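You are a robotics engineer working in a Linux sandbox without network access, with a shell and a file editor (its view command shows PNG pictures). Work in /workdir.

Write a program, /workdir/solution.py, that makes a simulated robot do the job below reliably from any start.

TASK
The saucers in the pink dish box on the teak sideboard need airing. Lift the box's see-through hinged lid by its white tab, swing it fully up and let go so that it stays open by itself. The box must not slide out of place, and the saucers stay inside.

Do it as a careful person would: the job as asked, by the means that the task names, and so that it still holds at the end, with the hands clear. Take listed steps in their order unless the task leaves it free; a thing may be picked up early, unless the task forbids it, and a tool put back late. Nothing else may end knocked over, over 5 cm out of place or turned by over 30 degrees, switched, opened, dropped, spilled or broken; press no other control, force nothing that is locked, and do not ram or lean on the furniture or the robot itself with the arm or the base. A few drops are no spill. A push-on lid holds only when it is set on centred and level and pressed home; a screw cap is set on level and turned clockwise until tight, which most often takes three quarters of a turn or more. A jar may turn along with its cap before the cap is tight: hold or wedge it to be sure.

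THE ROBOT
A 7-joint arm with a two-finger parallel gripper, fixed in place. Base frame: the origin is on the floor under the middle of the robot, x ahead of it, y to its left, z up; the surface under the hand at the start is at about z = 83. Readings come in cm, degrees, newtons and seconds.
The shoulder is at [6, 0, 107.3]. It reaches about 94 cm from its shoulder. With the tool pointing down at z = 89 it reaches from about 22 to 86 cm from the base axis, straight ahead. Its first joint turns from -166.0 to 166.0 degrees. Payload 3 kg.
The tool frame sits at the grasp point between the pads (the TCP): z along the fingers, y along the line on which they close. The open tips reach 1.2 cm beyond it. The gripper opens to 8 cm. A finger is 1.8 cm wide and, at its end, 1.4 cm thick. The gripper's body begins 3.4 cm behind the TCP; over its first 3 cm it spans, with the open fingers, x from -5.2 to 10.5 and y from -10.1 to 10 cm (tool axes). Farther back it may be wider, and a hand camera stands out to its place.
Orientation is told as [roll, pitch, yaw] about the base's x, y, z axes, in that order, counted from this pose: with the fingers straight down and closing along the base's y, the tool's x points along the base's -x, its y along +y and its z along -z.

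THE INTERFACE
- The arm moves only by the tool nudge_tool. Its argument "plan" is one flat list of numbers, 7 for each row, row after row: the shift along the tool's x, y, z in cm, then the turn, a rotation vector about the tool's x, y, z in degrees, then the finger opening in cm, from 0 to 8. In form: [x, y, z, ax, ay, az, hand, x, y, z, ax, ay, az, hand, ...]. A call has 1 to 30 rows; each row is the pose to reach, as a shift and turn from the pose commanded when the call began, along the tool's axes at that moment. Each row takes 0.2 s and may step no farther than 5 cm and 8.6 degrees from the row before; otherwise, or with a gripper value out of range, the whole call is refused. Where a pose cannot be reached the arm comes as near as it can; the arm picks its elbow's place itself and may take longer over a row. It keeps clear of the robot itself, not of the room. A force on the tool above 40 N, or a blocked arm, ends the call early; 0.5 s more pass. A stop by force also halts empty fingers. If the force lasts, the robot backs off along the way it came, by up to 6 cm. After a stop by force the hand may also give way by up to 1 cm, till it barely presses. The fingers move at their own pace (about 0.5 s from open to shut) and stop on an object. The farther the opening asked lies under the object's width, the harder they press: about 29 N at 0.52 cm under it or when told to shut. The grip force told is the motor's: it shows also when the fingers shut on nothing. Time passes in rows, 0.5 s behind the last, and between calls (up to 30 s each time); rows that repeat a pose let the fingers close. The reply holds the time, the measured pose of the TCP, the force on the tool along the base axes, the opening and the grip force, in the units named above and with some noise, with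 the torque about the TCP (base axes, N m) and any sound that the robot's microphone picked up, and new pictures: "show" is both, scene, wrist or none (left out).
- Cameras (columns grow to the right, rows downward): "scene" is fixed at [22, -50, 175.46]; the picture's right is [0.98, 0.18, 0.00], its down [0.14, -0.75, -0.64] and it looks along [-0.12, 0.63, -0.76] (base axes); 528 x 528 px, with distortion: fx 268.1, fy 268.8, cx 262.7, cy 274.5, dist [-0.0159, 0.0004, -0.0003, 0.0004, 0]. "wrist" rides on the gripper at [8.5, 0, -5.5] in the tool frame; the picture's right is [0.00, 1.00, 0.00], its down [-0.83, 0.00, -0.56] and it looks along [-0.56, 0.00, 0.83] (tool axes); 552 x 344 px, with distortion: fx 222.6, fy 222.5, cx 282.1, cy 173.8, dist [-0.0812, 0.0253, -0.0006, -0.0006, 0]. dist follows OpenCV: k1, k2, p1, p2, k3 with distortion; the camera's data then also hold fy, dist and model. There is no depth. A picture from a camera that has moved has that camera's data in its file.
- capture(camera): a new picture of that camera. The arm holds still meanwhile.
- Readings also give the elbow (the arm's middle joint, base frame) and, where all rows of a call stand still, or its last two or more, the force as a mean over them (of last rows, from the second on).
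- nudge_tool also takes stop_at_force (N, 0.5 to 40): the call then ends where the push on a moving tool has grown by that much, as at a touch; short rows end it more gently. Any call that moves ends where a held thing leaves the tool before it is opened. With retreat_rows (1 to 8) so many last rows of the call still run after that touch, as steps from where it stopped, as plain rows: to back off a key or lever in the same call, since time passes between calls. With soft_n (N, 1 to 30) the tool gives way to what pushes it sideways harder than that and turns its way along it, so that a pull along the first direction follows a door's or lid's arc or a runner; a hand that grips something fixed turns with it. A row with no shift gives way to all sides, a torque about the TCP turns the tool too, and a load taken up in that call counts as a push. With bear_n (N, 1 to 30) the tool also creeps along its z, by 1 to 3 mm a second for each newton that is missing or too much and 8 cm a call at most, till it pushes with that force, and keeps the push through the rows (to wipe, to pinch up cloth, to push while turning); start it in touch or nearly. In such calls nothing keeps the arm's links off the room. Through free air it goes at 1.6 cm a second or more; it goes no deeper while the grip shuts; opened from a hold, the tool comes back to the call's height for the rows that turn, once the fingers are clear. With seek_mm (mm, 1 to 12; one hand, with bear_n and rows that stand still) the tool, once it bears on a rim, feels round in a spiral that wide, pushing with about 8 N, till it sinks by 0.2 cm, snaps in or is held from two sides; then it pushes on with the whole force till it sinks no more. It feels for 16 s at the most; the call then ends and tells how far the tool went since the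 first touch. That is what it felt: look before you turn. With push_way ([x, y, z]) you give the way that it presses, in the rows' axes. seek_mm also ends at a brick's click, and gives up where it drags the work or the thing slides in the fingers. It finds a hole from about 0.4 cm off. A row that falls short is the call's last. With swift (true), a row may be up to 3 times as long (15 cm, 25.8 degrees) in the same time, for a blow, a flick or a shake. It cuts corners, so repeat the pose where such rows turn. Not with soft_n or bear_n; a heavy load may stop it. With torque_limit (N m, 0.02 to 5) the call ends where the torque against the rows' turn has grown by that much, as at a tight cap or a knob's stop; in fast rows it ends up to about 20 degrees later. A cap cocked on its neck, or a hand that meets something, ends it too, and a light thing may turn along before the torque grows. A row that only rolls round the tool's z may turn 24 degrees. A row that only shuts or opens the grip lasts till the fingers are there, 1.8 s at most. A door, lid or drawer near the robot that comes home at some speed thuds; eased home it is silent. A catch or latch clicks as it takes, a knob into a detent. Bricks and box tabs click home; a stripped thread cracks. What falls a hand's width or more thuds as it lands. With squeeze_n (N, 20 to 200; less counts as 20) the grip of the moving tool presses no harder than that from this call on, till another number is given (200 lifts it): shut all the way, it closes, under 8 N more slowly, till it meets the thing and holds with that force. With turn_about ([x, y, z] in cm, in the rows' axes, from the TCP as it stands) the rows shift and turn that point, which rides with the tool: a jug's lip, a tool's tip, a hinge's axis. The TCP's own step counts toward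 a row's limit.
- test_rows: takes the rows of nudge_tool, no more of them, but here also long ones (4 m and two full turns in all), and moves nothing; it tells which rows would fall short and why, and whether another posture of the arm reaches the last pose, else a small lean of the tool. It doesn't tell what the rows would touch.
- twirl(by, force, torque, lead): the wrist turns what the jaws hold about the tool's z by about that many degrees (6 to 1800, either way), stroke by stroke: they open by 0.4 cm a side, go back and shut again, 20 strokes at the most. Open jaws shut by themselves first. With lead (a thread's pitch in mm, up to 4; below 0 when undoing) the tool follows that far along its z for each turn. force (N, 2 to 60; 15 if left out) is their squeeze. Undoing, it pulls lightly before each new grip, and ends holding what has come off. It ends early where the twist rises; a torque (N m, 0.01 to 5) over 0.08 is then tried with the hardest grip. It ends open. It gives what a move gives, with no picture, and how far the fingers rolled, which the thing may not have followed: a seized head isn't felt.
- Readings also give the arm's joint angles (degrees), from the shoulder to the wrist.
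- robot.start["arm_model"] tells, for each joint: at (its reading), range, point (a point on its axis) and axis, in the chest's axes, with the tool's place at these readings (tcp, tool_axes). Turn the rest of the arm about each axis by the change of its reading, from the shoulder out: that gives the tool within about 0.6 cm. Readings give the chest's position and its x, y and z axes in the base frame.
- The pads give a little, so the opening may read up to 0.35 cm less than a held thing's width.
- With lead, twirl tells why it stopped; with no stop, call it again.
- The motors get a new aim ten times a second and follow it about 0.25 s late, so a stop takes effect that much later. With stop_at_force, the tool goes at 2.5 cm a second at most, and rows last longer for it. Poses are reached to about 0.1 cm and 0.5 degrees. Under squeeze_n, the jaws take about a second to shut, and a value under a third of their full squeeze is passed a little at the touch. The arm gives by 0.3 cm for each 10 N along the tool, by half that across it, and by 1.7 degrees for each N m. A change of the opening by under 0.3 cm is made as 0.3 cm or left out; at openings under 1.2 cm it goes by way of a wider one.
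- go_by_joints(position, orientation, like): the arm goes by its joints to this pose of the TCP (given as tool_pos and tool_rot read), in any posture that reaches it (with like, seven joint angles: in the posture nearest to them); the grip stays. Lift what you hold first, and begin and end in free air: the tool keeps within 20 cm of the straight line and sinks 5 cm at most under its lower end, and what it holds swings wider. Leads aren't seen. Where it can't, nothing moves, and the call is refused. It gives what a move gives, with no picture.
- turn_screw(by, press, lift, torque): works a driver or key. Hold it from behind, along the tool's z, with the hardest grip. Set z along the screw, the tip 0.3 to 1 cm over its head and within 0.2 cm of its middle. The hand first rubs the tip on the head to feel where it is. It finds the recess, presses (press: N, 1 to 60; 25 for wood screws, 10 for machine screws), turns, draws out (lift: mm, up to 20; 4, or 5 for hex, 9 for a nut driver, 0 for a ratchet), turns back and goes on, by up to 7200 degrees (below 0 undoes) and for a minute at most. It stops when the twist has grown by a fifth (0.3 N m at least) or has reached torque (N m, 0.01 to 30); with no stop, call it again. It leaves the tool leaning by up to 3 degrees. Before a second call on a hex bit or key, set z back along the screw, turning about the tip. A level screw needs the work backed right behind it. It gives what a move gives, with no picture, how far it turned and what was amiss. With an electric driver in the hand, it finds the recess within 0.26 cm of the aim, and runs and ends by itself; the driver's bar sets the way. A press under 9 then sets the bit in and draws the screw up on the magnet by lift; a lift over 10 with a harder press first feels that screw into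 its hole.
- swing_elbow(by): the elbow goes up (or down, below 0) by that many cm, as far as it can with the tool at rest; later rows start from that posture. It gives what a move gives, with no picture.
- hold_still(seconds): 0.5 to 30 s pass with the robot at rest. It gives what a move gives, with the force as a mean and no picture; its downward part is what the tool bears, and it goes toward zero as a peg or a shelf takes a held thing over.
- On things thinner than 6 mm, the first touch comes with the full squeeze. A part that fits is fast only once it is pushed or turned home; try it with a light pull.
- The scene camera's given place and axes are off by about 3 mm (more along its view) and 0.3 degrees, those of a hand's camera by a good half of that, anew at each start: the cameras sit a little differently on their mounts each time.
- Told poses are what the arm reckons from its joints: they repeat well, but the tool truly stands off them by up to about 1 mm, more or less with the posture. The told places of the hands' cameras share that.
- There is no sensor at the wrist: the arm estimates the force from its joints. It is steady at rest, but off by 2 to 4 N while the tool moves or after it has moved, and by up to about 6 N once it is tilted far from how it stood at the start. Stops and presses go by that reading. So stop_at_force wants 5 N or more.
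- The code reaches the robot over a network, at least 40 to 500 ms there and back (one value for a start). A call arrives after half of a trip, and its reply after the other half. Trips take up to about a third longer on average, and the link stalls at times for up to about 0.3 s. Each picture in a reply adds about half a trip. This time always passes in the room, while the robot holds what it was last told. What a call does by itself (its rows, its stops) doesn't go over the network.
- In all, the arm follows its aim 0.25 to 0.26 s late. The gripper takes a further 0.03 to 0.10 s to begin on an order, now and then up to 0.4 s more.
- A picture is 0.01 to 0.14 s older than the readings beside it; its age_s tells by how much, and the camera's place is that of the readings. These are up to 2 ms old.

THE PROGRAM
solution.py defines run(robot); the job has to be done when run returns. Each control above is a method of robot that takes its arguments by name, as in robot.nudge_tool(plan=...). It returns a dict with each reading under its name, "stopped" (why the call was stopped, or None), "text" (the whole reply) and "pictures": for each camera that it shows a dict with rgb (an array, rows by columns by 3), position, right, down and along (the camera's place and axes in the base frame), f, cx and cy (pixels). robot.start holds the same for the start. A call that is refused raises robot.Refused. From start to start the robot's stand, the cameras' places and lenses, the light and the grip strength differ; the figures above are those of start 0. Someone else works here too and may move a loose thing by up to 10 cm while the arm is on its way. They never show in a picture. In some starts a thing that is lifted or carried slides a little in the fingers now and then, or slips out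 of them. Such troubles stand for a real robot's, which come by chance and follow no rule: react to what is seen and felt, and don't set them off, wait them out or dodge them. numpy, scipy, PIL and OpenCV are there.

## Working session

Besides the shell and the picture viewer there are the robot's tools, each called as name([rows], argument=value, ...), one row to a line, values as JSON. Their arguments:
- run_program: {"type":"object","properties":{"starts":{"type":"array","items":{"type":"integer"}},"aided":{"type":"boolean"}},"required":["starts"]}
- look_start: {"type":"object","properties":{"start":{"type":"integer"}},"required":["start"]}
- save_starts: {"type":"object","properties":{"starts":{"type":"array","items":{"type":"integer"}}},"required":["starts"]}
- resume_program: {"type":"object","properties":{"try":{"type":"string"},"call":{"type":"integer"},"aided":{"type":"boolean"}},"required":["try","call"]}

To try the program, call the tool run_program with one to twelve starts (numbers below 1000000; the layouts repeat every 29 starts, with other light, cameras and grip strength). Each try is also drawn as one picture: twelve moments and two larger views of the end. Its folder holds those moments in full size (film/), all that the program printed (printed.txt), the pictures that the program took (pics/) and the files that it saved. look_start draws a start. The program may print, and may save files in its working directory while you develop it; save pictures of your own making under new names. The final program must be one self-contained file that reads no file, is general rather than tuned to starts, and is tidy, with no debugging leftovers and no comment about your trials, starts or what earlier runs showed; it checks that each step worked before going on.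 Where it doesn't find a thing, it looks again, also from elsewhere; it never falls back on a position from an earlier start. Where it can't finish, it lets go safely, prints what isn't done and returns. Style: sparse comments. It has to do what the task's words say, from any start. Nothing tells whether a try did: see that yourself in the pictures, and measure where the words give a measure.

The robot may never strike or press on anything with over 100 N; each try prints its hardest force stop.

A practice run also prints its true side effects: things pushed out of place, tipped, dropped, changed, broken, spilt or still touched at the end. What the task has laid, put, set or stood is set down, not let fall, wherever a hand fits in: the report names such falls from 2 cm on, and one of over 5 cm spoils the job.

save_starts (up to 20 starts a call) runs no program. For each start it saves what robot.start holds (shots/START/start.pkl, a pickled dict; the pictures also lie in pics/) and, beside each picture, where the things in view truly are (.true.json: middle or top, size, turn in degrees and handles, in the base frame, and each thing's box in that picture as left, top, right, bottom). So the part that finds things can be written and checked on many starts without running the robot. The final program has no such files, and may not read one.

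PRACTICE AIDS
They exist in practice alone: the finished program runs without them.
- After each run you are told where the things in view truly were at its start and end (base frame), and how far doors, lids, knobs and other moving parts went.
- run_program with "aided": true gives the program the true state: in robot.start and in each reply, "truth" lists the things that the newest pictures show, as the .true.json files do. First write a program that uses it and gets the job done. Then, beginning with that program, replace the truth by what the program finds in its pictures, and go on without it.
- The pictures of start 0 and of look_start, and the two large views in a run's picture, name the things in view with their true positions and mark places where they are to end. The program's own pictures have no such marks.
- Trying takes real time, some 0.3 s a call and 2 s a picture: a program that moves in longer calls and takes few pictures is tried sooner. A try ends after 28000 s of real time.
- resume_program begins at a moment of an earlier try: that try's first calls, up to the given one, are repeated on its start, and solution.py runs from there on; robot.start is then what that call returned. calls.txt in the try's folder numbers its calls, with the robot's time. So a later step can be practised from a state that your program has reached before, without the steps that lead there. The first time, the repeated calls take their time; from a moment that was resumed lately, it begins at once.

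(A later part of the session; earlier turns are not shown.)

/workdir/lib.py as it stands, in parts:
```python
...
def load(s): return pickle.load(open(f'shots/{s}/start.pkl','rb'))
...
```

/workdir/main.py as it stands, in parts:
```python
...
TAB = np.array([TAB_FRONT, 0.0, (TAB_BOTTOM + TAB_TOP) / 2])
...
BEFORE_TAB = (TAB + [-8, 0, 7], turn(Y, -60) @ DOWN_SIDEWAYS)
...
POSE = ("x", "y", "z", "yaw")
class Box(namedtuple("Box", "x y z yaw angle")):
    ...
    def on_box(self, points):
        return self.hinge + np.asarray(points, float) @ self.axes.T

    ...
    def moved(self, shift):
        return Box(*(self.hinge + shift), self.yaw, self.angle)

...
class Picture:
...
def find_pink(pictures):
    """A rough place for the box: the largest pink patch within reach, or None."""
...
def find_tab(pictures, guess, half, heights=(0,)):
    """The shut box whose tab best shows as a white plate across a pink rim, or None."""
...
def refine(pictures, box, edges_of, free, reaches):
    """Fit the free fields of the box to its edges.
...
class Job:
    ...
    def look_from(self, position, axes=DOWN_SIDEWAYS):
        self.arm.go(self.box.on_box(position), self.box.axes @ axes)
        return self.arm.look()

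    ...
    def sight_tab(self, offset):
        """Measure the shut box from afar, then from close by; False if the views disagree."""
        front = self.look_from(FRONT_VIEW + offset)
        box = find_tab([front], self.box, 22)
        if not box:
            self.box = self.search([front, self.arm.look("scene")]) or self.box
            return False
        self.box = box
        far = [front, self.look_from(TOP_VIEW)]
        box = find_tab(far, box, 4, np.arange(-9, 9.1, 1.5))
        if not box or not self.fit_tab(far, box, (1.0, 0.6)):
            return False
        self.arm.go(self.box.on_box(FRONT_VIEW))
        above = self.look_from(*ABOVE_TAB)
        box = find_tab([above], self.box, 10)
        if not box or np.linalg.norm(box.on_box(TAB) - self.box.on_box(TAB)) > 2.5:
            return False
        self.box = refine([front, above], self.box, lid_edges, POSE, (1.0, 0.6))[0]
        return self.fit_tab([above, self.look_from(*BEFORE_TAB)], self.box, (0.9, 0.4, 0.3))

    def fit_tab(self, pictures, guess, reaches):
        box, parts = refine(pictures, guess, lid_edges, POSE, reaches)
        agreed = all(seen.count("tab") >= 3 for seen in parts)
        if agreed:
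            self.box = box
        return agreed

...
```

run_program(starts=[71930,2001,262147,512345,40444,934211], aided=true)

```text
start 71930: the program ran to its end; ended at 55 s after 26 calls; force stops 0; side effects: none; picture: runs/027_start71930/film.png
truly, at the start (base frame, cm): pink dish box lid middle [36.7, 55.0, 105.4], turned to -0.0 degrees (shut 0.0, open 60.0)
truly, at the end (base frame, cm): pink dish box lid middle [47.5, 54.7, 112.7], turned to 59.6 degrees (shut 0.0, open 60.0)
truly, parts that move: pink dish box lid turns from 0 (shut) to 60 (open) degrees: -0 at the start, -0 to 59.7 on the way, 59.6 at the end; back blind slat turns from -2 (shut) to 70 (open) degrees: 0 at the start, 0 to 5.4 on the way, 5.4 at the end; back blind slat turns from -2 (shut) to 70 (open) degrees: 0 at the start, 0 to 5.4 on the way, 5.4 at the end; back blind slat turns from -2 (shut) to 70 (open) degrees: 0 at the start, 0 to 5.4 on the way, 5.4 at the end; back blind slat turns from -2 (shut) to 70 (open) degrees: 0 at the start, 0 to 5.4 on the way, 5.4 at the end; back blind slat turns from -2 (shut) to 70 (open) degrees: 0 at the start, 0 to 5.4 on the way, 5.4 at the end; back blind slat turns from -2 (shut) to 70 (open) degrees: 0 at the start, 0 to 5.4 on the way, 5.4 at the end; back blind slat turns from -2 (shut) to 70 (open) degrees: 0 at the start, 0 to 5.4 on the way, 5.4 at the end
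The lid stands at 59.9 degrees; the box has moved 4.4 cm.
Done: the lid stays fully up by itself.

start 2001: the program ran to its end; ended at 55 s after 27 calls; force stops 0; side effects: none; picture: runs/027_start2001/film.png
truly, at the start (base frame, cm): pink dish box lid middle [41.7, 50.0, 105.4], turned to -0.0 degrees (shut 0.0, open 60.0); back blind slat middle [67.0, 16.6, 145.5], turned to 0.0 degrees (shut -2.0, open 70.0); back blind slat middle [67.0, 9.0, 145.5], turned to 0.0 degrees (shut -2.0, open 70.0); back blind slat middle [67.0, 24.3, 145.5], turned to 0.0 degrees (shut -2.0, open 70.0); back blind slat middle [67.0, 1.3, 145.5], turned to 0.0 degrees (shut -2.0, open 70.0); back blind slat middle [67.0, 31.9, 145.5], turned to 0.0 degrees (shut -2.0, open 70.0); back blind slat middle [67.0, -6.3, 145.5], turned to 0.0 degrees (shut -2.0, open 70.0); back blind slat middle [67.0, 39.6, 145.5], turned to 0.0 degrees (shut -2.0, open 70.0); back blind slat middle [67.0, -14.0, 145.5], turned to 0.0 degrees (shut -2.0, open 70.0); first back window middle [82.9, 17.4, 140.7], turned to 0.0 degrees (shut 0.0, open 60.0); back blind slat middle [67.0, 47.2, 145.5], turned to 0.0 degrees (shut -2.0, open 70.0); back blind slat middle [67.0, -21.6, 145.5], turned to 0.0 degrees (shut -2.0, open 70.0)
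truly, at the end (base frame, cm): pink dish box lid middle [52.5, 50.0, 112.7], turned to 59.5 degrees (shut 0.0, open 60.0)
truly, parts that move: pink dish box lid turns from 0 (shut) to 60 (open) degrees: -0 at the start, -0 to 59.5 on the way, 59.5 at the end; back blind slat turns from -2 (shut) to 70 (open) degrees: 0 at the start, 0 to 5.6 on the way, 5.6 at the end; back blind slat turns from -2 (shut) to 70 (open) degrees: 0 at the start, 0 to 0 on the way, 0 at the end; back blind slat turns from -2 (shut) to 70 (open) degrees: 0 at the start, 0 to 5.6 on the way, 5.6 at the end; back blind slat turns from -2 (shut) to 70 (open) degrees: 0 at the start, 0 to 0 on the way, 0 at the end; back blind slat turns from -2 (shut) to 70 (open) degrees: 0 at the start, 0 to 5.6 on the way, 5.6 at the end; back blind slat turns from -2 (shut) to 70 (open) degrees: 0 at the start, 0 to 0 on the way, 0 at the end; back blind slat turns from -2 (shut) to 70 (open) degrees: 0 at the start, 0 to 5.6 on the way, 5.6 at the end
The lid stands at 60.0 degrees; the box has moved 4.4 cm.
Done: the lid stays fully up by itself.

start 262147: the program ran to its end; ended at 52 s after 27 calls; force stops 0; side effects: none; picture: runs/027_start262147/film.png
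truly, at the start (base frame, cm): pink dish box lid middle [36.7, 50.0, 105.4], turned to -0.0 degrees (shut 0.0, open 60.0)
truly, at the end (base frame, cm): pink dish box lid middle [47.6, 50.0, 112.7], turned to 59.7 degrees (shut 0.0, open 60.0)
truly, parts that move: pink dish box lid turns from 0 (shut) to 60 (open) degrees: -0 at the start, -0 to 59.7 on the way, 59.7 at the end; back blind slat turns from -2 (shut) to 70 (open) degrees: 0 at the start, 0 to 7.1 on the way, 7.1 at the end; back blind slat turns from -2 (shut) to 70 (open) degrees: 0 at the start, 0 to 7.1 on the way, 7.1 at the end; back blind slat turns from -2 (shut) to 70 (open) degrees: 0 at the start, 0 to 7.1 on the way, 7.1 at the end; back blind slat turns from -2 (shut) to 70 (open) degrees: 0 at the start, 0 to 7.1 on the way, 7.1 at the end; back blind slat turns from -2 (shut) to 70 (open) degrees: 0 at the start, 0 to 7.1 on the way, 7.1 at the end; back blind slat turns from -2 (shut) to 70 (open) degrees: 0 at the start, 0 to 7.1 on the way, 7.1 at the end; back blind slat turns from -2 (shut) to 70 (open) degrees: 0 at the start, 0 to 7.1 on the way, 7.1 at the end
The lid stands at 59.4 degrees; the box has moved 4.2 cm.
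Done: the lid stays fully up by itself.

start 512345: the program ran to its end; ended at 51 s after 27 calls; force stops 0; side effects: none; picture: runs/027_start512345/film.png
truly, at the start (base frame, cm): pink dish box lid middle [36.7, 50.0, 105.4], turned to -0.0 degrees (shut 0.0, open 60.0)
truly, at the end (base frame, cm): pink dish box lid middle [47.5, 50.0, 112.7], turned to 60.0 degrees (shut 0.0, open 60.0)
truly, parts that move: pink dish box lid turns from 0 (shut) to 60 (open) degrees: -0 at the start, -0 to 60 on the way, 60 at the end; back blind slat turns from -2 (shut) to 70 (open) degrees: 0 at the start, 0 to 3.5 on the way, 3.5 at the end; back blind slat turns from -2 (shut) to 70 (open) degrees: 0 at the start, 0 to 3.5 on the way, 3.5 at the end; back blind slat turns from -2 (shut) to 70 (open) degrees: 0 at the start, 0 to 3.5 on the way, 3.5 at the end; back blind slat turns from -2 (shut) to 70 (open) degrees: 0 at the start, 0 to 3.5 on the way, 3.5 at the end; back blind slat turns from -2 (shut) to 70 (open) degrees: 0 at the start, 0 to 3.5 on the way, 3.5 at the end; back blind slat turns from -2 (shut) to 70 (open) degrees: 0 at the start, 0 to 3.5 on the way, 3.5 at the end; back blind slat turns from -2 (shut) to 70 (open) degrees: 0 at the start, 0 to 3.5 on the way, 3.5 at the end
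The lid stands at 60.0 degrees; the box has moved 4.5 cm.
Done: the lid stays fully up by itself.

start 40444: the program ran to its end; ended at 83 s after 36 calls; force stops 0; side effects: none; picture: runs/027_start40444/film.png
truly, at the start (base frame, cm): pink dish box lid middle [36.7, 50.0, 105.4], turned to -0.0 degrees (shut 0.0, open 60.0); back blind slat middle [62.0, 16.6, 145.5], turned to 0.0 degrees (shut -2.0, open 70.0); back blind slat middle [62.0, 24.3, 145.5], turned to 0.0 degrees (shut -2.0, open 70.0); back blind slat middle [62.0, 9.0, 145.5], turned to 0.0 degrees (shut -2.0, open 70.0); back blind slat middle [62.0, 31.9, 145.5], turned to 0.0 degrees (shut -2.0, open 70.0); back blind slat middle [62.0, 1.3, 145.5], turned to 0.0 degrees (shut -2.0, open 70.0); back blind slat middle [62.0, 39.6, 145.5], turned to 0.0 degrees (shut -2.0, open 70.0); first back window middle [77.9, 17.4, 140.7], turned to 0.0 degrees (shut 0.0, open 60.0); back blind slat middle [62.0, -6.3, 145.5], turned to 0.0 degrees (shut -2.0, open 70.0); back blind slat middle [62.0, 47.2, 145.5], turned to 0.0 degrees (shut -2.0, open 70.0); back blind slat middle [62.0, -14.0, 145.5], turned to 0.0 degrees (shut -2.0, open 70.0); back blind slat middle [62.0, 54.9, 145.5], turned to 0.0 degrees (shut -2.0, open 70.0); back blind slat middle [62.0, -21.6, 145.5], turned to 0.0 degrees (shut -2.0, open 70.0); back blind slat middle [62.0, 62.5, 145.5], turned to 0.0 degrees (shut -2.0, open 70.0)
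truly, at the end (base frame, cm): pink dish box lid middle [47.4, 50.1, 112.7], turned to 59.7 degrees (shut 0.0, open 60.0)
truly, parts that move: pink dish box lid turns from 0 (shut) to 60 (open) degrees: -0 at the start, -0 to 60 on the way, 59.7 at the end; back blind slat turns from -2 (shut) to 70 (open) degrees: 0 at the start, 0 to 0 on the way, 0 at the end; back blind slat turns from -2 (shut) to 70 (open) degrees: 0 at the start, 0 to 1.3 on the way, 1.3 at the end; back blind slat turns from -2 (shut) to 70 (open) degrees: 0 at the start, 0 to 0 on the way, 0 at the end; back blind slat turns from -2 (shut) to 70 (open) degrees: 0 at the start, 0 to 1.3 on the way, 1.3 at the end; back blind slat turns from -2 (shut) to 70 (open) degrees: 0 at the start, 0 to 0 on the way, 0 at the end; back blind slat turns from -2 (shut) to 70 (open) degrees: 0 at the start, 0 to 1.3 on the way, 1.3 at the end; first back window turns from 0 (shut) to 60 (open) degrees: 0 at the start, 0 to 0 on the way, 0 at the end
The lid stands at 59.1 degrees; the box has moved 4.3 cm.
Done: the lid stays fully up by itself.

start 934211: the program ran to its end; ended at 50 s after 27 calls; force stops 0; side effects: none; picture: runs/027_start934211/film.png
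truly, at the start (base frame, cm): pink dish box lid middle [36.7, 50.0, 105.4], turned to -0.0 degrees (shut 0.0, open 60.0)
truly, at the end (base frame, cm): pink dish box lid middle [47.6, 50.0, 112.7], turned to 59.8 degrees (shut 0.0, open 60.0)
truly, parts that move: pink dish box lid turns from 0 (shut) to 60 (open) degrees: -0 at the start, -0 to 59.8 on the way, 59.8 at the end; back blind slat turns from -2 (shut) to 70 (open) degrees: 0 at the start, 0 to 5.8 on the way, 5.8 at the end; back blind slat turns from -2 (shut) to 70 (open) degrees: 0 at the start, 0 to 5.8 on the way, 5.8 at the end; back blind slat turns from -2 (shut) to 70 (open) degrees: 0 at the start, 0 to 5.8 on the way, 5.8 at the end; back blind slat turns from -2 (shut) to 70 (open) degrees: 0 at the start, 0 to 5.8 on the way, 5.8 at the end; back blind slat turns from -2 (shut) to 70 (open) degrees: 0 at the start, 0 to 5.8 on the way, 5.8 at the end; back blind slat turns from -2 (shut) to 70 (open) degrees: 0 at the start, 0 to 5.8 on the way, 5.8 at the end; back blind slat turns from -2 (shut) to 70 (open) degrees: 0 at the start, 0 to 5.8 on the way, 5.8 at the end
The lid stands at 59.6 degrees; the box has moved 4.3 cm.
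Done: the lid stays fully up by itself.
```

```bash
cd /workdir; ls runs/027_start40444 runs/027_start40444/pics | head -80; cat runs/027_start40444/calls.txt | cut -c1-160; cat lib.py | head -60
```

```text
runs/027_start40444:
calls.txt
film
film.png
log.txt
pics
printed.txt
solution.py

runs/027_start40444/pics:
000_scene.json
000_scene.png
000_wrist.json
000_wrist.png
005_wrist.json
005_wrist.png
007_wrist.json
007_wrist.png
011_wrist.json
011_wrist.png
014_wrist.json
014_wrist.png
016_wrist.json
016_wrist.png
019_wrist.json
019_wrist.png
023_wrist.json
023_wrist.png
025_wrist.json
025_wrist.png
029_scene.json
029_scene.png
029_wrist.json
029_wrist.png
030_scene.json
030_scene.png
030_wrist.json
030_wrist.png
031_scene.json
031_scene.png
031_wrist.json
031_wrist.png
032_scene.json
032_scene.png
032_wrist.json
032_wrist.png
033_scene.json
033_scene.png
033_wrist.json
033_wrist.png
034_scene.json
034_scene.png
034_wrist.json
034_wrist.png
035_scene.json
035_scene.png
035_wrist.json
035_wrist.png
040_wrist.json
040_wrist.png
042_wrist.json
042_wrist.png
1 3.8 s nudge_tool
2 7.3 s nudge_tool
3 8.5 s nudge_tool
4 8.9 s capture
5 11.6 s nudge_tool
6 12.0 s capture
7 15.9 s nudge_tool
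8 18.3 s nudge_tool
9 18.7 s capture
10 21.7 s nudge_tool
11 22.1 s capture
12 25.5 s nudge_tool
13 25.9 s capture
14 28.4 s nudge_tool
15 28.8 s capture
16 32.6 s nudge_tool
17 35.0 s nudge_tool
18 35.4 s capture
19 38.5 s nudge_tool
20 38.9 s capture
21 41.1 s nudge_tool
22 43.8 s nudge_tool
23 45.2 s nudge_tool
24 48.6 s nudge_tool
25 55.6 s nudge_tool
26 60.4 s nudge_tool
27 64.1 s nudge_tool
28 69.1 s nudge_tool
29 70.8 s nudge_tool
30 72.5 s nudge_tool
31 74.4 s nudge_tool
32 77.1 s nudge_tool
33 77.5 s capture
34 79.8 s nudge_tool
35 80.2 s capture
36 82.5 s nudge_tool
import pickle,json,numpy as np,cv2
def load(s): return pickle.load(open(f'shots/{s}/start.pkl','rb'))
def truth(s):
    for t in json.load(open(f'shots/{s}/pics/000_scene.true.json'))['things']:
        if 'dish box' in t['name']: return t
def K(p): return np.array([[p['f'],0,p['cx']],[0,p.get('fy',p['f']),p['cy']],[0,0,1.]])
def R(p): return np.array([p['right'],p['down'],p['along']],float)
def proj(p,X):
    X=np.atleast_2d(X).astype(float)
    c=(X-p['position'])@R(p).T
    return cv2.projectPoints(c,np.zeros(3),np.zeros(3),K(p),np.array(p['dist'],float))[0][:,0]
def ray(p,uv):
    n=cv2.undistortPoints(np.array(uv,float).reshape(-1,1,2),K(p),np.array(p['dist'],float))[:,0]
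    return np.c_[n,np.ones(len(n))]@R(p)
def onz(p,uv,z):
    d=ray(p,uv);return p['position']+d*((z-p['position'][2])/d[:,2:3])
```

```bash
cd /workdir && cat > replay.py <<'E'
import sys,json,numpy as np,cv2
from PIL import Image
import main as M
from main import *
def pic(d,n):
    j=json.load(open(f'{d}/pics/{n}.json')); j=j.get('camera',j) if isinstance(j.get('camera'),dict) else j
    j['rgb']=np.array(Image.open(f'{d}/pics/{n}.png').convert('RGB'))
    return Picture(j)
def sight(d,names,verbose=True):
    start=[pic(d,'000_scene'),pic(d,'000_wrist')]
    front,top,above,before=[pic(d,n) for n in names]
    box=find_pink(start); out=[('pink',box)]
    box=find_tab([front],box,22); out.append(('front',box))
    box=find_tab([front,top],box,4,np.arange(-9,9.1,1.5)); out.append(('far',box))
    box,parts=refine([front,top],box,lid_edges,POSE,(1.0,0.6)); out.append(('farfit',box,[(p.count('tab'),p.count('lid')) for p in parts]))
    b=find_tab([above],box,10); out.append(('above',b))
    box,parts=refine([front,above],box,lid_edges,POSE,(1.0,0.6)); out.append(('mid',box,[(p.count('tab'),p.count('lid')) for p in parts]))
    box,parts=refine([above,before],box,lid_edges,POSE,(0.9,0.4,0.3)); out.append(('close',box,[(p.count('tab'),p.count('lid')) for p in parts]))
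    if verbose:
        for o in out: print(o[0],np.round(o[1],2),o[2:] )
    return out,(front,top,above,before)
if __name__=='__main__':
    d='runs/027_start40444'
    print(open(d+'/pics/005_wrist.json').read()[:600])
    for names in (['005_wrist','007_wrist','011_wrist','014_wrist'],['016_wrist','019_wrist','023_wrist','025_wrist']):
        sight(d,names); print()
E
python3 replay.py
```

```text
{"position": [11.2, 29.35, 138.38], "right": [-1.0, -0.0007, 0.0025], "down": [0.0009, 0.8279, 0.5608], "along": [-0.0024, 0.5608, -0.8279], "f": 222.6, "cx": 282.1, "cy": 173.8, "fy": 222.5, "dist": [-0.0812, 0.0253, -0.0006, -0.0006, 0], "model": "radial", "age_s": 0.048}
pink [50.2  50.74 95.8   0.    0.  ] ()
front [50.1  49.44 95.8   0.    0.  ] ()
far [50.9  50.84 92.8   0.    0.  ] ()
farfit [ 5.057e+01  5.007e+01  9.511e+01 -1.000e-02  0.000e+00] ([(4, 6), (4, 6)],)
above [ 5.047e+01  5.027e+01  9.511e+01 -1.000e-02  0.000e+00] ()
mid [50.81 50.31 94.56 -0.16  0.  ] ([(4, 6), (4, 4)],)
close [ 5.077e+01  5.033e+01  9.480e+01 -7.000e-02  0.000e+00] ([(4, 4), (0, 3)],)

pink [50.2  50.74 95.8   0.    0.  ] ()
front [50.7  49.44 95.8   0.    0.  ] ()
far [50.6  50.24 94.3   0.    0.  ] ()
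farfit [50.59 50.12 94.95 -0.12  0.  ] ([(4, 6), (4, 6)],)
above [50.49 50.32 94.95 -0.12  0.  ] ()
mid [50.74 50.25 94.74 -0.16  0.  ] ([(4, 6), (4, 4)],)
close [50.44 50.12 95.98  0.12  0.  ] ([(3, 4), (4, 4)],)
```

```bash
cd /workdir && cat > ev3.py <<'E'
import glob,os,pickle
from multiprocessing import Pool
from replay import *
H=np.array([[55.7,50,95.8],[50.7,55,95.8],[50.7,50,95.8]])
def one(d):
    names=sorted(os.path.basename(f)[:-4] for f in glob.glob(d+'/pics/*_wrist.png'))[1:5]
    if len(names)<4: return None
    try:
        out,(front,top,above,before)=sight(d,names,False)
    except Exception as e:
        return None
    mid=out[-2][1]; h=H[np.argmin(np.linalg.norm(H-mid.hinge,axis=1))]
    if np.linalg.norm(h-mid.hinge)>2: return None
    res=[]
    for dz in np.arange(-2.5,2.6,0.5):
        g=mid._replace(z=h[2]+dz)
        b,parts=refine([above,before],g,lid_edges,POSE,(0.9,0.4,0.3))
        ok=all(p.count('tab')>=3 for p in parts)
        res.append((ok,np.linalg.norm(b.on_box(TAB)-(h+TAB))))
    return d,out[3][1].z-h[2],mid.z-h[2],res
if __name__=='__main__':
    ds=[d for d in sorted(glob.glob('runs/*')) if int(d[5:8]) in (11,12,19,20,21,25,27)]
    with Pool(4) as p: R=[r for r in p.map(one,ds) if r]
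    for d,far,mid,res in R:
        print(f'{d[5:]:18s} far {far:5.2f} mid {mid:5.2f}',' '.join(f'{e:3.1f}' if ok else ' - ' for ok,e in res))
E
nproc; time python3 ev3.py
```

```text
2
011_start100       far -0.45 mid -0.70  -   -   -  0.3 0.3 0.3 0.3 0.3 0.3  -   - 
011_start101       far  0.04 mid -0.11  -   -  0.2 0.2 0.2 0.2 0.2 0.2 0.2  -  0.2
011_start102       far -0.21 mid -0.54  -   -   -  0.2 0.2 0.2 0.2 0.2 0.2 0.3  - 
012_start1001      far -0.09 mid -0.34  -   -   -  0.1 0.1 0.1 0.1 0.1 0.1 0.1 0.1
012_start1115      far -0.33 mid -0.58  -   -   -  0.2 0.2 0.2 0.2 0.2 0.2  -   - 
012_start1229      far  0.03 mid -0.38  -   -   -  0.1 0.1 0.1 0.1 0.1 0.1  -   - 
012_start203       far  0.10 mid -0.36  -   -   -  0.2 0.2 0.2 0.2 0.2 0.2  -   - 
012_start317       far -0.24 mid -0.41  -   -   -  0.4 0.4 0.4 0.4 0.4 0.4  -   - 
012_start431       far -0.35 mid -0.64  -   -   -  0.4 0.4 0.4 0.4 0.4 0.4  -   - 
012_start545       far -0.47 mid -0.75  -   -   -  0.4 0.4 0.4 0.4 0.4  -   -  0.4
012_start659       far -0.38 mid -0.84  -   -   -  0.2 0.2 0.2 0.2 0.2  -   -   - 
012_start773       far -0.21 mid -0.58  -   -  0.4 0.4 0.4 0.4 0.4 0.4 0.4  -   - 
019_start1115      far -0.27 mid -0.52  -   -   -  0.2 0.2 0.2 0.2 0.2 0.2  -   - 
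019_start143       far  0.05 mid -0.44  -   -   -  0.8 0.8 0.8 0.8 0.8 0.8 1.1  - 
019_start44        far  0.05 mid -0.49  -   -   -  0.3 0.3 0.3 0.3 0.3 0.3  -   - 
019_start71        far  0.15 mid -0.44  -   -   -  0.3 0.3 0.3 0.3 0.3 0.3  -   - 
019_start773       far -0.19 mid -0.55  -   -   -  0.4 0.4 0.4 0.4 0.4 0.4 0.5  - 
019_start83        far -0.40 mid -0.60  -   -   -  0.5 0.5 0.5 0.5 0.5 0.5  -   - 
019_start887       far -0.03 mid -0.41  -   -   -  0.2 0.2 0.2 0.2 0.2 0.2  -   - 
019_start93        far -0.33 mid -0.64  -   -   -  0.2 0.2 0.2 0.2 0.2 0.2  -  0.2
021_start12        far  0.08 mid -0.28  -   -   -  0.1 0.1 0.1 0.1 0.1 0.1 0.1  - 
021_start13        far -0.62 mid -1.57 0.5 0.5 0.5 0.5 0.5 0.5 0.5 0.5 0.5  -   - 
021_start143       far  0.48 mid -1.02 0.5 0.5 0.5 0.5 0.5 0.5 0.5 0.5 0.5 0.5 0.5
021_start3         far -0.12 mid -0.55  -   -   -  0.3 0.3 0.3 0.3 0.3 0.3 0.8  - 
021_start4         far -0.35 mid -0.74  -   -   -  0.2 0.2 0.2 0.2 0.2 0.2  -   - 
021_start7         far  0.11 mid -0.33  -   -   -  0.1 0.1 0.1 0.1 0.1 0.1  -   - 
021_start8         far -0.42 mid -0.74  -   -   -  0.2 0.2 0.2 0.2 0.2  -   -   - 
025_start104857    far -0.29 mid -0.72  -   -   -  0.3 0.3 0.3 0.3 0.3 0.3  -   - 
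025_start13458     far -0.33 mid -0.66  -   -   -  0.2 0.2 0.2 0.2 0.2 0.2  -   - 
025_start2001      far  0.13 mid -0.54  -   -   -  0.3 0.3 0.3 0.3 0.3 0.4  -   - 
025_start262147    far -0.54 mid -0.74  -   -   -  0.5 0.5 0.5 0.5 0.5 0.5  -   - 
025_start27119     far  0.24 mid -0.18 0.5  -  0.5 0.5 0.5 0.5 0.5 0.5 0.5  -   - 
025_start399001    far -0.53 mid -0.86  -   -   -  0.3 0.3 0.3 0.3 0.3  -   -   - 
025_start40444     far -0.69 mid -1.24  -   -   -  0.3 0.3 0.3 0.3 0.3 0.3  -   - 
025_start512345    far -0.31 mid -0.48  -   -   -  0.2 0.2 0.2 0.2 0.2 0.2  -   - 
025_start58273     far -0.10 mid -0.53  -   -   -  0.1 0.1 0.1 0.1 0.1 0.1  -   - 
025_start71930     far -0.30 mid -0.32  -   -  0.3 0.3 0.3 0.3 0.3 0.3 0.3 0.3  - 
025_start777777    far -0.31 mid -0.45  -   -  0.2 0.2 0.2 0.2 0.2 0.2 0.2  -  0.2
025_start934211    far -0.36 mid -0.73  -   -   -  0.3 0.3 0.3 0.3 0.3  -   -   - 
027_start2001      far -0.04 mid -0.45  -   -   -  0.3 0.3 0.3 0.3 0.3 0.3  -   - 
027_start262147    far -0.49 mid -0.75  -   -   -  0.5 0.5 0.5 0.5 0.5 0.5 0.6  - 
027_start40444     far -0.69 mid -1.24  -   -   -  0.3 0.3 0.5 0.3 0.3  -   -   - 
027_start512345    far -0.22 mid -0.49  -   -   -  0.2 0.2 0.2 0.2 0.2 0.2  -   - 
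027_start71930     far -0.25 mid -0.29  -   -  0.3 0.3 0.3 0.3 0.3 0.3 0.3  -  0.3
027_start934211    far -0.57 mid -0.75  -   -   -  0.3 0.3 0.3 0.3 0.3  -   -   - 
real	1m12.609s
user	2m20.275s
sys	0m0.353s
```

```bash
cd /workdir && python3 - <<'E'
s=open('main.py').read()
a="""        return self.fit_tab([above, self.look_from(*BEFORE_TAB)], self.box, (0.9, 0.4, 0.3))
"""
b="""        close = [above, self.look_from(*BEFORE_TAB)]
        return any(self.fit_tab(close, self.box.moved(rise * Z), (0.9, 0.4, 0.3))
                   for rise in (0, 1.2, -1.2))
"""
assert s.count(a)==1
open('main.py','w').write(s.replace(a,b))
E
cp main.py solution.py && python3 -c "import solution" && grep -nE "open\(|truth|pickle|imwrite|\.save" solution.py
```

```text
(no output)
```

run_program(starts=[3307,18211,35963,64019,88801,150023,233417,318881,456791,604243,821117,990013], aided=false)

```text
start 3307: the program ran to its end; ended at 51 s after 27 calls; force stops 0; side effects: none; picture: runs/028_start3307/film.png
truly, at the start (base frame, cm): pink dish box lid middle [36.7, 55.0, 105.4], turned to -0.0 degrees (shut 0.0, open 60.0)
truly, at the end (base frame, cm): pink dish box lid middle [47.5, 55.0, 112.7], turned to 59.6 degrees (shut 0.0, open 60.0)
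truly, parts that move: pink dish box lid turns from 0 (shut) to 60 (open) degrees: -0 at the start, -0 to 59.6 on the way, 59.6 at the end; back blind slat turns from -2 (shut) to 70 (open) degrees: 0 at the start, 0 to 4.9 on the way, 4.9 at the end; back blind slat turns from -2 (shut) to 70 (open) degrees: 0 at the start, 0 to 4.9 on the way, 4.9 at the end; back blind slat turns from -2 (shut) to 70 (open) degrees: 0 at the start, 0 to 4.9 on the way, 4.9 at the end; back blind slat turns from -2 (shut) to 70 (open) degrees: 0 at the start, 0 to 4.9 on the way, 4.9 at the end; back blind slat turns from -2 (shut) to 70 (open) degrees: 0 at the start, 0 to 4.9 on the way, 4.9 at the end; back blind slat turns from -2 (shut) to 70 (open) degrees: 0 at the start, 0 to 4.9 on the way, 4.9 at the end; back blind slat turns from -2 (shut) to 70 (open) degrees: 0 at the start, 0 to 4.9 on the way, 4.9 at the end
The lid stands at 59.9 degrees; the box has moved 4.3 cm.
Done: the lid stays fully up by itself.

start 18211: the program ran to its end; ended at 57 s after 27 calls; force stops 0; side effects: none; picture: runs/028_start18211/film.png
truly, at the start (base frame, cm): pink dish box lid middle [36.7, 50.0, 105.4], turned to -0.0 degrees (shut 0.0, open 60.0); back blind slat middle [62.0, 47.2, 145.5], turned to 0.0 degrees (shut -2.0, open 70.0); back blind slat middle [62.0, 39.6, 145.5], turned to 0.0 degrees (shut -2.0, open 70.0); back blind slat middle [62.0, 54.9, 145.5], turned to 0.0 degrees (shut -2.0, open 70.0); back blind slat middle [62.0, 31.9, 145.5], turned to 0.0 degrees (shut -2.0, open 70.0)
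truly, at the end (base frame, cm): pink dish box lid middle [47.6, 49.9, 112.7], turned to 60.0 degrees (shut 0.0, open 60.0)
truly, parts that move: pink dish box lid turns from 0 (shut) to 60 (open) degrees: -0 at the start, -0 to 60 on the way, 60 at the end; back blind slat turns from -2 (shut) to 70 (open) degrees: 0 at the start, 0 to 4.5 on the way, 4.5 at the end; back blind slat turns from -2 (shut) to 70 (open) degrees: 0 at the start, 0 to 4.5 on the way, 4.5 at the end; back blind slat turns from -2 (shut) to 70 (open) degrees: 0 at the start, 0 to 4.5 on the way, 4.5 at the end; back blind slat turns from -2 (shut) to 70 (open) degrees: 0 at the start, 0 to 4.5 on the way, 4.5 at the end; back blind slat turns from -2 (shut) to 70 (open) degrees: 0 at the start, 0 to 4.5 on the way, 4.5 at the end; back blind slat turns from -2 (shut) to 70 (open) degrees: 0 at the start, 0 to 4.5 on the way, 4.5 at the end; back blind slat turns from -2 (shut) to 70 (open) degrees: 0 at the start, 0 to 4.5 on the way, 4.5 at the end
The lid stands at 60.0 degrees; the box has moved 4.5 cm.
Done: the lid stays fully up by itself.

start 35963: the program ran to its end; ended at 57 s after 27 calls; force stops 0; side effects: none; picture: runs/028_start35963/film.png
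truly, at the start (base frame, cm): pink dish box lid middle [41.7, 50.0, 105.4], turned to -0.0 degrees (shut 0.0, open 60.0); back blind slat middle [67.0, 31.9, 145.5], turned to 0.0 degrees (shut -2.0, open 70.0); back blind slat middle [67.0, 24.3, 145.5], turned to 0.0 degrees (shut -2.0, open 70.0); back blind slat middle [67.0, 39.6, 145.5], turned to 0.0 degrees (shut -2.0, open 70.0)
truly, at the end (base frame, cm): pink dish box lid middle [52.5, 50.1, 112.7], turned to 59.6 degrees (shut 0.0, open 60.0)
truly, parts that move: pink dish box lid turns from 0 (shut) to 60 (open) degrees: -0 at the start, -0 to 59.6 on the way, 59.6 at the end; back blind slat turns from -2 (shut) to 70 (open) degrees: 0 at the start, 0 to 2 on the way, 2 at the end; back blind slat turns from -2 (shut) to 70 (open) degrees: 0 at the start, 0 to 2 on the way, 2 at the end; back blind slat turns from -2 (shut) to 70 (open) degrees: 0 at the start, 0 to 2 on the way, 2 at the end; back blind slat turns from -2 (shut) to 70 (open) degrees: 0 at the start, 0 to 2 on the way, 2 at the end; back blind slat turns from -2 (shut) to 70 (open) degrees: 0 at the start, 0 to 2 on the way, 2 at the end; back blind slat turns from -2 (shut) to 70 (open) degrees: 0 at the start, 0 to 2 on the way, 2 at the end; back blind slat turns from -2 (shut) to 70 (open) degrees: 0 at the start, 0 to 2 on the way, 2 at the end
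The lid stands at 59.7 degrees; the box has moved 4.5 cm.
Done: the lid stays fully up by itself.

start 64019: the program ran to its end; ended at 55 s after 27 calls; force stops 0; side effects: none; picture: runs/028_start64019/film.png
truly, at the start (base frame, cm): pink dish box lid middle [36.7, 50.0, 105.4], turned to -0.0 degrees (shut 0.0, open 60.0)
truly, at the end (base frame, cm): pink dish box lid middle [47.5, 50.0, 112.7], turned to 60.0 degrees (shut 0.0, open 60.0)
truly, parts that move: pink dish box lid turns from 0 (shut) to 60 (open) degrees: -0 at the start, -0 to 60 on the way, 60 at the end; back blind slat turns from -2 (shut) to 70 (open) degrees: 0 at the start, 0 to 1.5 on the way, 1.5 at the end; back blind slat turns from -2 (shut) to 70 (open) degrees: 0 at the start, 0 to 1.5 on the way, 1.5 at the end; back blind slat turns from -2 (shut) to 70 (open) degrees: 0 at the start, 0 to 1.5 on the way, 1.5 at the end; back blind slat turns from -2 (shut) to 70 (open) degrees: 0 at the start, 0 to 1.5 on the way, 1.5 at the end; back blind slat turns from -2 (shut) to 70 (open) degrees: 0 at the start, 0 to 1.5 on the way, 1.5 at the end; back blind slat turns from -2 (shut) to 70 (open) degrees: 0 at the start, 0 to 1.5 on the way, 1.5 at the end; back blind slat turns from -2 (shut) to 70 (open) degrees: 0 at the start, 0 to 1.5 on the way, 1.5 at the end
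The lid stands at 59.8 degrees; the box has moved 4.4 cm.
Done: the lid stays fully up by itself.

start 88801: the program ran to its end; ended at 52 s after 28 calls; force stops 0; side effects: none; picture: runs/028_start88801/film.png
truly, at the start (base frame, cm): pink dish box lid middle [41.7, 50.0, 105.4], turned to -0.0 degrees (shut 0.0, open 60.0)
truly, at the end (base frame, cm): pink dish box lid middle [52.4, 50.1, 112.7], turned to 58.8 degrees (shut 0.0, open 60.0)
truly, parts that move: pink dish box lid turns from 0 (shut) to 60 (open) degrees: -0 at the start, -0 to 58.8 on the way, 58.8 at the end; back blind slat turns from -2 (shut) to 70 (open) degrees: 0 at the start, 0 to 3.1 on the way, 3.1 at the end; back blind slat turns from -2 (shut) to 70 (open) degrees: 0 at the start, 0 to 3.1 on the way, 3.1 at the end; back blind slat turns from -2 (shut) to 70 (open) degrees: 0 at the start, 0 to 3.1 on the way, 3.1 at the end; back blind slat turns from -2 (shut) to 70 (open) degrees: 0 at the start, 0 to 3.1 on the way, 3.1 at the end; back blind slat turns from -2 (shut) to 70 (open) degrees: 0 at the start, 0 to 3.1 on the way, 3.1 at the end; back blind slat turns from -2 (shut) to 70 (open) degrees: 0 at the start, 0 to 3.1 on the way, 3.1 at the end; back blind slat turns from -2 (shut) to 70 (open) degrees: 0 at the start, 0 to 3.1 on the way, 3.1 at the end
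The lid stands at 59.1 degrees; the box has moved 4.3 cm.
Done: the lid stays fully up by itself.

start 150023: the program ran to its end; ended at 54 s after 27 calls; force stops 0; side effects: none; picture: runs/028_start150023/film.png
truly, at the start (base frame, cm): pink dish box lid middle [41.7, 50.0, 105.4], turned to -0.0 degrees (shut 0.0, open 60.0); back blind slat middle [67.0, 24.3, 145.5], turned to 0.0 degrees (shut -2.0, open 70.0); back blind slat middle [67.0, 16.6, 145.5], turned to 0.0 degrees (shut -2.0, open 70.0); back blind slat middle [67.0, 31.9, 145.5], turned to 0.0 degrees (shut -2.0, open 70.0); back blind slat middle [67.0, 9.0, 145.5], turned to 0.0 degrees (shut -2.0, open 70.0); back blind slat middle [67.0, 39.6, 145.5], turned to 0.0 degrees (shut -2.0, open 70.0); back blind slat middle [67.0, 1.4, 145.5], turned to 0.0 degrees (shut -2.0, open 70.0); back blind slat middle [67.0, 47.2, 145.5], turned to 0.0 degrees (shut -2.0, open 70.0); back blind slat middle [67.0, -6.3, 145.5], turned to 0.0 degrees (shut -2.0, open 70.0); back blind slat middle [67.0, 54.9, 145.5], turned to 0.0 degrees (shut -2.0, open 70.0); first back window middle [82.9, 17.4, 140.7], turned to 0.0 degrees (shut 0.0, open 60.0); back blind slat middle [67.0, -13.9, 145.5], turned to 0.0 degrees (shut -2.0, open 70.0)
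truly, at the end (base frame, cm): pink dish box lid middle [52.5, 50.1, 112.7], turned to 60.0 degrees (shut 0.0, open 60.0)
truly, parts that move: pink dish box lid turns from 0 (shut) to 60 (open) degrees: -0 at the start, -0 to 60 on the way, 60 at the end; back blind slat turns from -2 (shut) to 70 (open) degrees: 0 at the start, 0 to 3.2 on the way, 3.2 at the end; back blind slat turns from -2 (shut) to 70 (open) degrees: 0 at the start, 0 to 3.2 on the way, 3.2 at the end; back blind slat turns from -2 (shut) to 70 (open) degrees: 0 at the start, 0 to 3.2 on the way, 3.2 at the end; back blind slat turns from -2 (shut) to 70 (open) degrees: 0 at the start, 0 to 0 on the way, 0 at the end; back blind slat turns from -2 (shut) to 70 (open) degrees: 0 at the start, 0 to 3.2 on the way, 3.2 at the end; back blind slat turns from -2 (shut) to 70 (open) degrees: 0 at the start, 0 to 0 on the way, 0 at the end; back blind slat turns from -2 (shut) to 70 (open) degrees: 0 at the start, 0 to 3.2 on the way, 3.2 at the end
The lid stands at 60.0 degrees; the box has moved 4.4 cm.
Done: the lid stays fully up by itself.

start 233417: the program ran to its end; ended at 51 s after 27 calls; force stops 0; side effects: none; picture: runs/028_start233417/film.png
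truly, at the start (base frame, cm): pink dish box lid middle [36.7, 55.0, 105.4], turned to -0.0 degrees (shut 0.0, open 60.0); back blind slat middle [62.0, 29.3, 145.5], turned to 0.0 degrees (shut -2.0, open 70.0); back blind slat middle [62.0, 36.9, 145.5], turned to 0.0 degrees (shut -2.0, open 70.0); back blind slat middle [62.0, 21.6, 145.5], turned to 0.0 degrees (shut -2.0, open 70.0); back blind slat middle [62.0, 44.6, 145.5], turned to 0.0 degrees (shut -2.0, open 70.0)
truly, at the end (base frame, cm): pink dish box lid middle [47.5, 55.0, 112.7], turned to 59.7 degrees (shut 0.0, open 60.0)
truly, parts that move: pink dish box lid turns from 0 (shut) to 60 (open) degrees: -0 at the start, -0 to 59.7 on the way, 59.7 at the end; back blind slat turns from -2 (shut) to 70 (open) degrees: 0 at the start, 0 to 1.9 on the way, 1.9 at the end; back blind slat turns from -2 (shut) to 70 (open) degrees: 0 at the start, 0 to 1.9 on the way, 1.9 at the end; back blind slat turns from -2 (shut) to 70 (open) degrees: 0 at the start, 0 to 0 on the way, 0 at the end; back blind slat turns from -2 (shut) to 70 (open) degrees: 0 at the start, 0 to 1.9 on the way, 1.9 at the end; back blind slat turns from -2 (shut) to 70 (open) degrees: 0 at the start, 0 to 1.9 on the way, 1.9 at the end; back blind slat turns from -2 (shut) to 70 (open) degrees: 0 at the start, 0 to 1.9 on the way, 1.9 at the end; back blind slat turns from -2 (shut) to 70 (open) degrees: 0 at the start, 0 to 1.9 on the way, 1.9 at the end
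The lid stands at 59.9 degrees; the box has moved 4.3 cm.
Done: the lid stays fully up by itself.

start 318881: the program ran to its end; ended at 55 s after 27 calls; force stops 0; side effects: none; picture: runs/028_start318881/film.png
truly, at the start (base frame, cm): pink dish box lid middle [36.7, 50.0, 105.4], turned to -0.0 degrees (shut 0.0, open 60.0); back blind slat middle [62.0, 39.6, 145.5], turned to 0.0 degrees (shut -2.0, open 70.0); back blind slat middle [62.0, 31.9, 145.5], turned to 0.0 degrees (shut -2.0, open 70.0); back blind slat middle [62.0, 47.2, 145.5], turned to 0.0 degrees (shut -2.0, open 70.0); back blind slat middle [62.0, 24.3, 145.5], turned to 0.0 degrees (shut -2.0, open 70.0); back blind slat middle [62.0, 54.9, 145.5], turned to 0.0 degrees (shut -2.0, open 70.0); back blind slat middle [62.0, 16.6, 145.5], turned to 0.0 degrees (shut -2.0, open 70.0); back blind slat middle [62.0, 62.5, 145.5], turned to 0.0 degrees (shut -2.0, open 70.0); back blind slat middle [62.0, 9.0, 145.5], turned to 0.0 degrees (shut -2.0, open 70.0); back blind slat middle [62.0, 70.2, 145.5], turned to 0.0 degrees (shut -2.0, open 70.0)
truly, at the end (base frame, cm): pink dish box lid middle [47.5, 50.0, 112.7], turned to 60.0 degrees (shut 0.0, open 60.0)
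truly, parts that move: pink dish box lid turns from 0 (shut) to 60 (open) degrees: -0 at the start, -0 to 60 on the way, 60 at the end; back blind slat turns from -2 (shut) to 70 (open) degrees: 0 at the start, 0 to 3 on the way, 3 at the end; back blind slat turns from -2 (shut) to 70 (open) degrees: 0 at the start, 0 to 3 on the way, 3 at the end; back blind slat turns from -2 (shut) to 70 (open) degrees: 0 at the start, 0 to 3 on the way, 3 at the end; back blind slat turns from -2 (shut) to 70 (open) degrees: 0 at the start, 0 to 3 on the way, 3 at the end; back blind slat turns from -2 (shut) to 70 (open) degrees: 0 at the start, 0 to 3 on the way, 3 at the end; back blind slat turns from -2 (shut) to 70 (open) degrees: 0 at the start, 0 to 3 on the way, 3 at the end; back blind slat turns from -2 (shut) to 70 (open) degrees: 0 at the start, 0 to 3 on the way, 3 at the end
The lid stands at 60.0 degrees; the box has moved 4.5 cm.
Done: the lid stays fully up by itself.

start 456791: the program ran to its end; ended at 58 s after 26 calls; force stops 0; side effects: none; picture: runs/028_start456791/film.png
truly, at the start (base frame, cm): pink dish box lid middle [41.7, 50.0, 105.4], turned to -0.0 degrees (shut 0.0, open 60.0)
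truly, at the end (base frame, cm): pink dish box lid middle [52.5, 50.0, 112.7], turned to 59.8 degrees (shut 0.0, open 60.0)
truly, parts that move: pink dish box lid turns from 0 (shut) to 60 (open) degrees: -0 at the start, -0 to 59.9 on the way, 59.8 at the end; back blind slat turns from -2 (shut) to 70 (open) degrees: 0 at the start, 0 to 2.1 on the way, 2.1 at the end; back blind slat turns from -2 (shut) to 70 (open) degrees: 0 at the start, 0 to 2.1 on the way, 2.1 at the end; back blind slat turns from -2 (shut) to 70 (open) degrees: 0 at the start, 0 to 2.1 on the way, 2.1 at the end; back blind slat turns from -2 (shut) to 70 (open) degrees: 0 at the start, 0 to 2.1 on the way, 2.1 at the end; back blind slat turns from -2 (shut) to 70 (open) degrees: 0 at the start, 0 to 2.1 on the way, 2.1 at the end; back blind slat turns from -2 (shut) to 70 (open) degrees: 0 at the start, 0 to 2.1 on the way, 2.1 at the end; back blind slat turns from -2 (shut) to 70 (open) degrees: 0 at the start, 0 to 2.1 on the way, 2.1 at the end
The lid stands at 59.8 degrees; the box has moved 4.3 cm.
Done: the lid stays fully up by itself.

start 604243: the program ran to its end; ended at 55 s after 27 calls; force stops 0; side effects: none; picture: runs/028_start604243/film.png
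truly, at the start (base frame, cm): pink dish box lid middle [36.7, 50.0, 105.4], turned to -0.0 degrees (shut 0.0, open 60.0); back blind slat middle [62.0, 31.9, 145.5], turned to 0.0 degrees (shut -2.0, open 70.0); back blind slat middle [62.0, 39.6, 145.5], turned to 0.0 degrees (shut -2.0, open 70.0); back blind slat middle [62.0, 24.3, 145.5], turned to 0.0 degrees (shut -2.0, open 70.0)
truly, at the end (base frame, cm): pink dish box lid middle [47.5, 50.1, 112.7], turned to 59.4 degrees (shut 0.0, open 60.0)
truly, parts that move: pink dish box lid turns from 0 (shut) to 60 (open) degrees: -0 at the start, -0 to 59.4 on the way, 59.4 at the end; back blind slat turns from -2 (shut) to 70 (open) degrees: 0 at the start, 0 to 2.8 on the way, 2.8 at the end; back blind slat turns from -2 (shut) to 70 (open) degrees: 0 at the start, 0 to 2.8 on the way, 2.8 at the end; back blind slat turns from -2 (shut) to 70 (open) degrees: 0 at the start, 0 to 2.8 on the way, 2.8 at the end; back blind slat turns from -2 (shut) to 70 (open) degrees: 0 at the start, 0 to 2.8 on the way, 2.8 at the end; back blind slat turns from -2 (shut) to 70 (open) degrees: 0 at the start, 0 to 2.8 on the way, 2.8 at the end; back blind slat turns from -2 (shut) to 70 (open) degrees: 0 at the start, 0 to 2.8 on the way, 2.8 at the end; back blind slat turns from -2 (shut) to 70 (open) degrees: 0 at the start, 0 to 2.8 on the way, 2.8 at the end
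The lid stands at 59.1 degrees; the box has moved 4.3 cm.
Done: the lid stays fully up by itself.

start 821117: the program ran to its end; ended at 58 s after 26 calls; force stops 0; side effects: none; picture: runs/028_start821117/film.png
truly, at the start (base frame, cm): pink dish box lid middle [36.7, 50.0, 105.4], turned to -0.0 degrees (shut 0.0, open 60.0)
truly, at the end (base frame, cm): pink dish box lid middle [47.6, 50.0, 112.7], turned to 60.0 degrees (shut 0.0, open 60.0)
truly, parts that move: pink dish box lid turns from 0 (shut) to 60 (open) degrees: -0 at the start, -0 to 60 on the way, 60 at the end; back blind slat turns from -2 (shut) to 70 (open) degrees: 0 at the start, 0 to 6.1 on the way, 6.1 at the end; back blind slat turns from -2 (shut) to 70 (open) degrees: 0 at the start, 0 to 6.1 on the way, 6.1 at the end; back blind slat turns from -2 (shut) to 70 (open) degrees: 0 at the start, 0 to 6.1 on the way, 6.1 at the end; back blind slat turns from -2 (shut) to 70 (open) degrees: 0 at the start, 0 to 6.1 on the way, 6.1 at the end; back blind slat turns from -2 (shut) to 70 (open) degrees: 0 at the start, 0 to 6.1 on the way, 6.1 at the end; back blind slat turns from -2 (shut) to 70 (open) degrees: 0 at the start, 0 to 6.1 on the way, 6.1 at the end; back blind slat turns from -2 (shut) to 70 (open) degrees: 0 at the start, 0 to 6.1 on the way, 6.1 at the end
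The lid stands at 60.0 degrees; the box has moved 4.5 cm.
Done: the lid stays fully up by itself.

start 990013: the program ran to its end; ended at 56 s after 28 calls; force stops 0; side effects: none; picture: runs/028_start990013/film.png
truly, at the start (base frame, cm): pink dish box lid middle [36.7, 50.0, 105.4], turned to -0.0 degrees (shut 0.0, open 60.0)
truly, at the end (base frame, cm): pink dish box lid middle [47.5, 50.1, 112.7], turned to 60.0 degrees (shut 0.0, open 60.0)
truly, parts that move: pink dish box lid turns from 0 (shut) to 60 (open) degrees: -0 at the start, -0 to 60 on the way, 60 at the end; back blind slat turns from -2 (shut) to 70 (open) degrees: 0 at the start, 0 to 2.6 on the way, 2.6 at the end; back blind slat turns from -2 (shut) to 70 (open) degrees: 0 at the start, 0 to 2.6 on the way, 2.6 at the end; back blind slat turns from -2 (shut) to 70 (open) degrees: 0 at the start, 0 to 2.6 on the way, 2.6 at the end; back blind slat turns from -2 (shut) to 70 (open) degrees: 0 at the start, 0 to 2.6 on the way, 2.6 at the end; back blind slat turns from -2 (shut) to 70 (open) degrees: 0 at the start, 0 to 2.6 on the way, 2.6 at the end; back blind slat turns from -2 (shut) to 70 (open) degrees: 0 at the start, 0 to 2.6 on the way, 2.6 at the end; back blind slat turns from -2 (shut) to 70 (open) degrees: 0 at the start, 0 to 2.6 on the way, 2.6 at the end
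The lid stands at 59.8 degrees; the box has moved 4.4 cm.
Done: the lid stays fully up by itself.
```

```bash
cd /workdir && cp main.py v3_ok.py && cmp solution.py main.py && cmp solution.py runs/028_start3307/solution.py; python3 - <<'E'
import numpy as np
R=[(50.7,47.5,59.6),(50.7,47.6,60),(55.7,52.5,59.6),(50.7,47.5,60),(55.7,52.4,58.8),(55.7,52.5,60),(50.7,47.5,59.7),(50.7,47.5,60),(55.7,52.5,59.8),(50.7,47.5,59.4),(50.7,47.6,60),(50.7,47.5,60)]
print([round(h-14*np.cos(np.radians(a))+9.6*np.sin(np.radians(a))-x,2) for h,x,a in R])
E
python3 - <<'E'
from PIL import Image
import glob
ds=sorted(glob.glob('/workdir/runs/028_*'))
print(Image.open(ds[0]+'/film.png').size, sorted(glob.glob(ds[0]+'/film/*'))[-4:])
ims=[Image.open(sorted(glob.glob(d+'/pics/*_wrist.png'))[-1]).convert('RGB') for d in ds]
w,h=ims[0].size
S=Image.new('RGB',(w*3,h*4))
for i,m in enumerate(ims): S.paste(m.resize((w,h)),(i%3*w,i//3*h))
S.save('/workdir/ends_028.png')
E
```

```text
[np.float64(4.4), np.float64(4.41), np.float64(4.4), np.float64(4.51), np.float64(4.26), np.float64(4.51), np.float64(4.43), np.float64(4.51), np.float64(4.45), np.float64(4.34), np.float64(4.41), np.float64(4.51)]
(1280, 1000) ['/workdir/runs/028_start150023/film/08_44s.png', '/workdir/runs/028_start150023/film/09_44s.png', '/workdir/runs/028_start150023/film/10_50s.png', '/workdir/runs/028_start150023/film/11_54s.png']
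```

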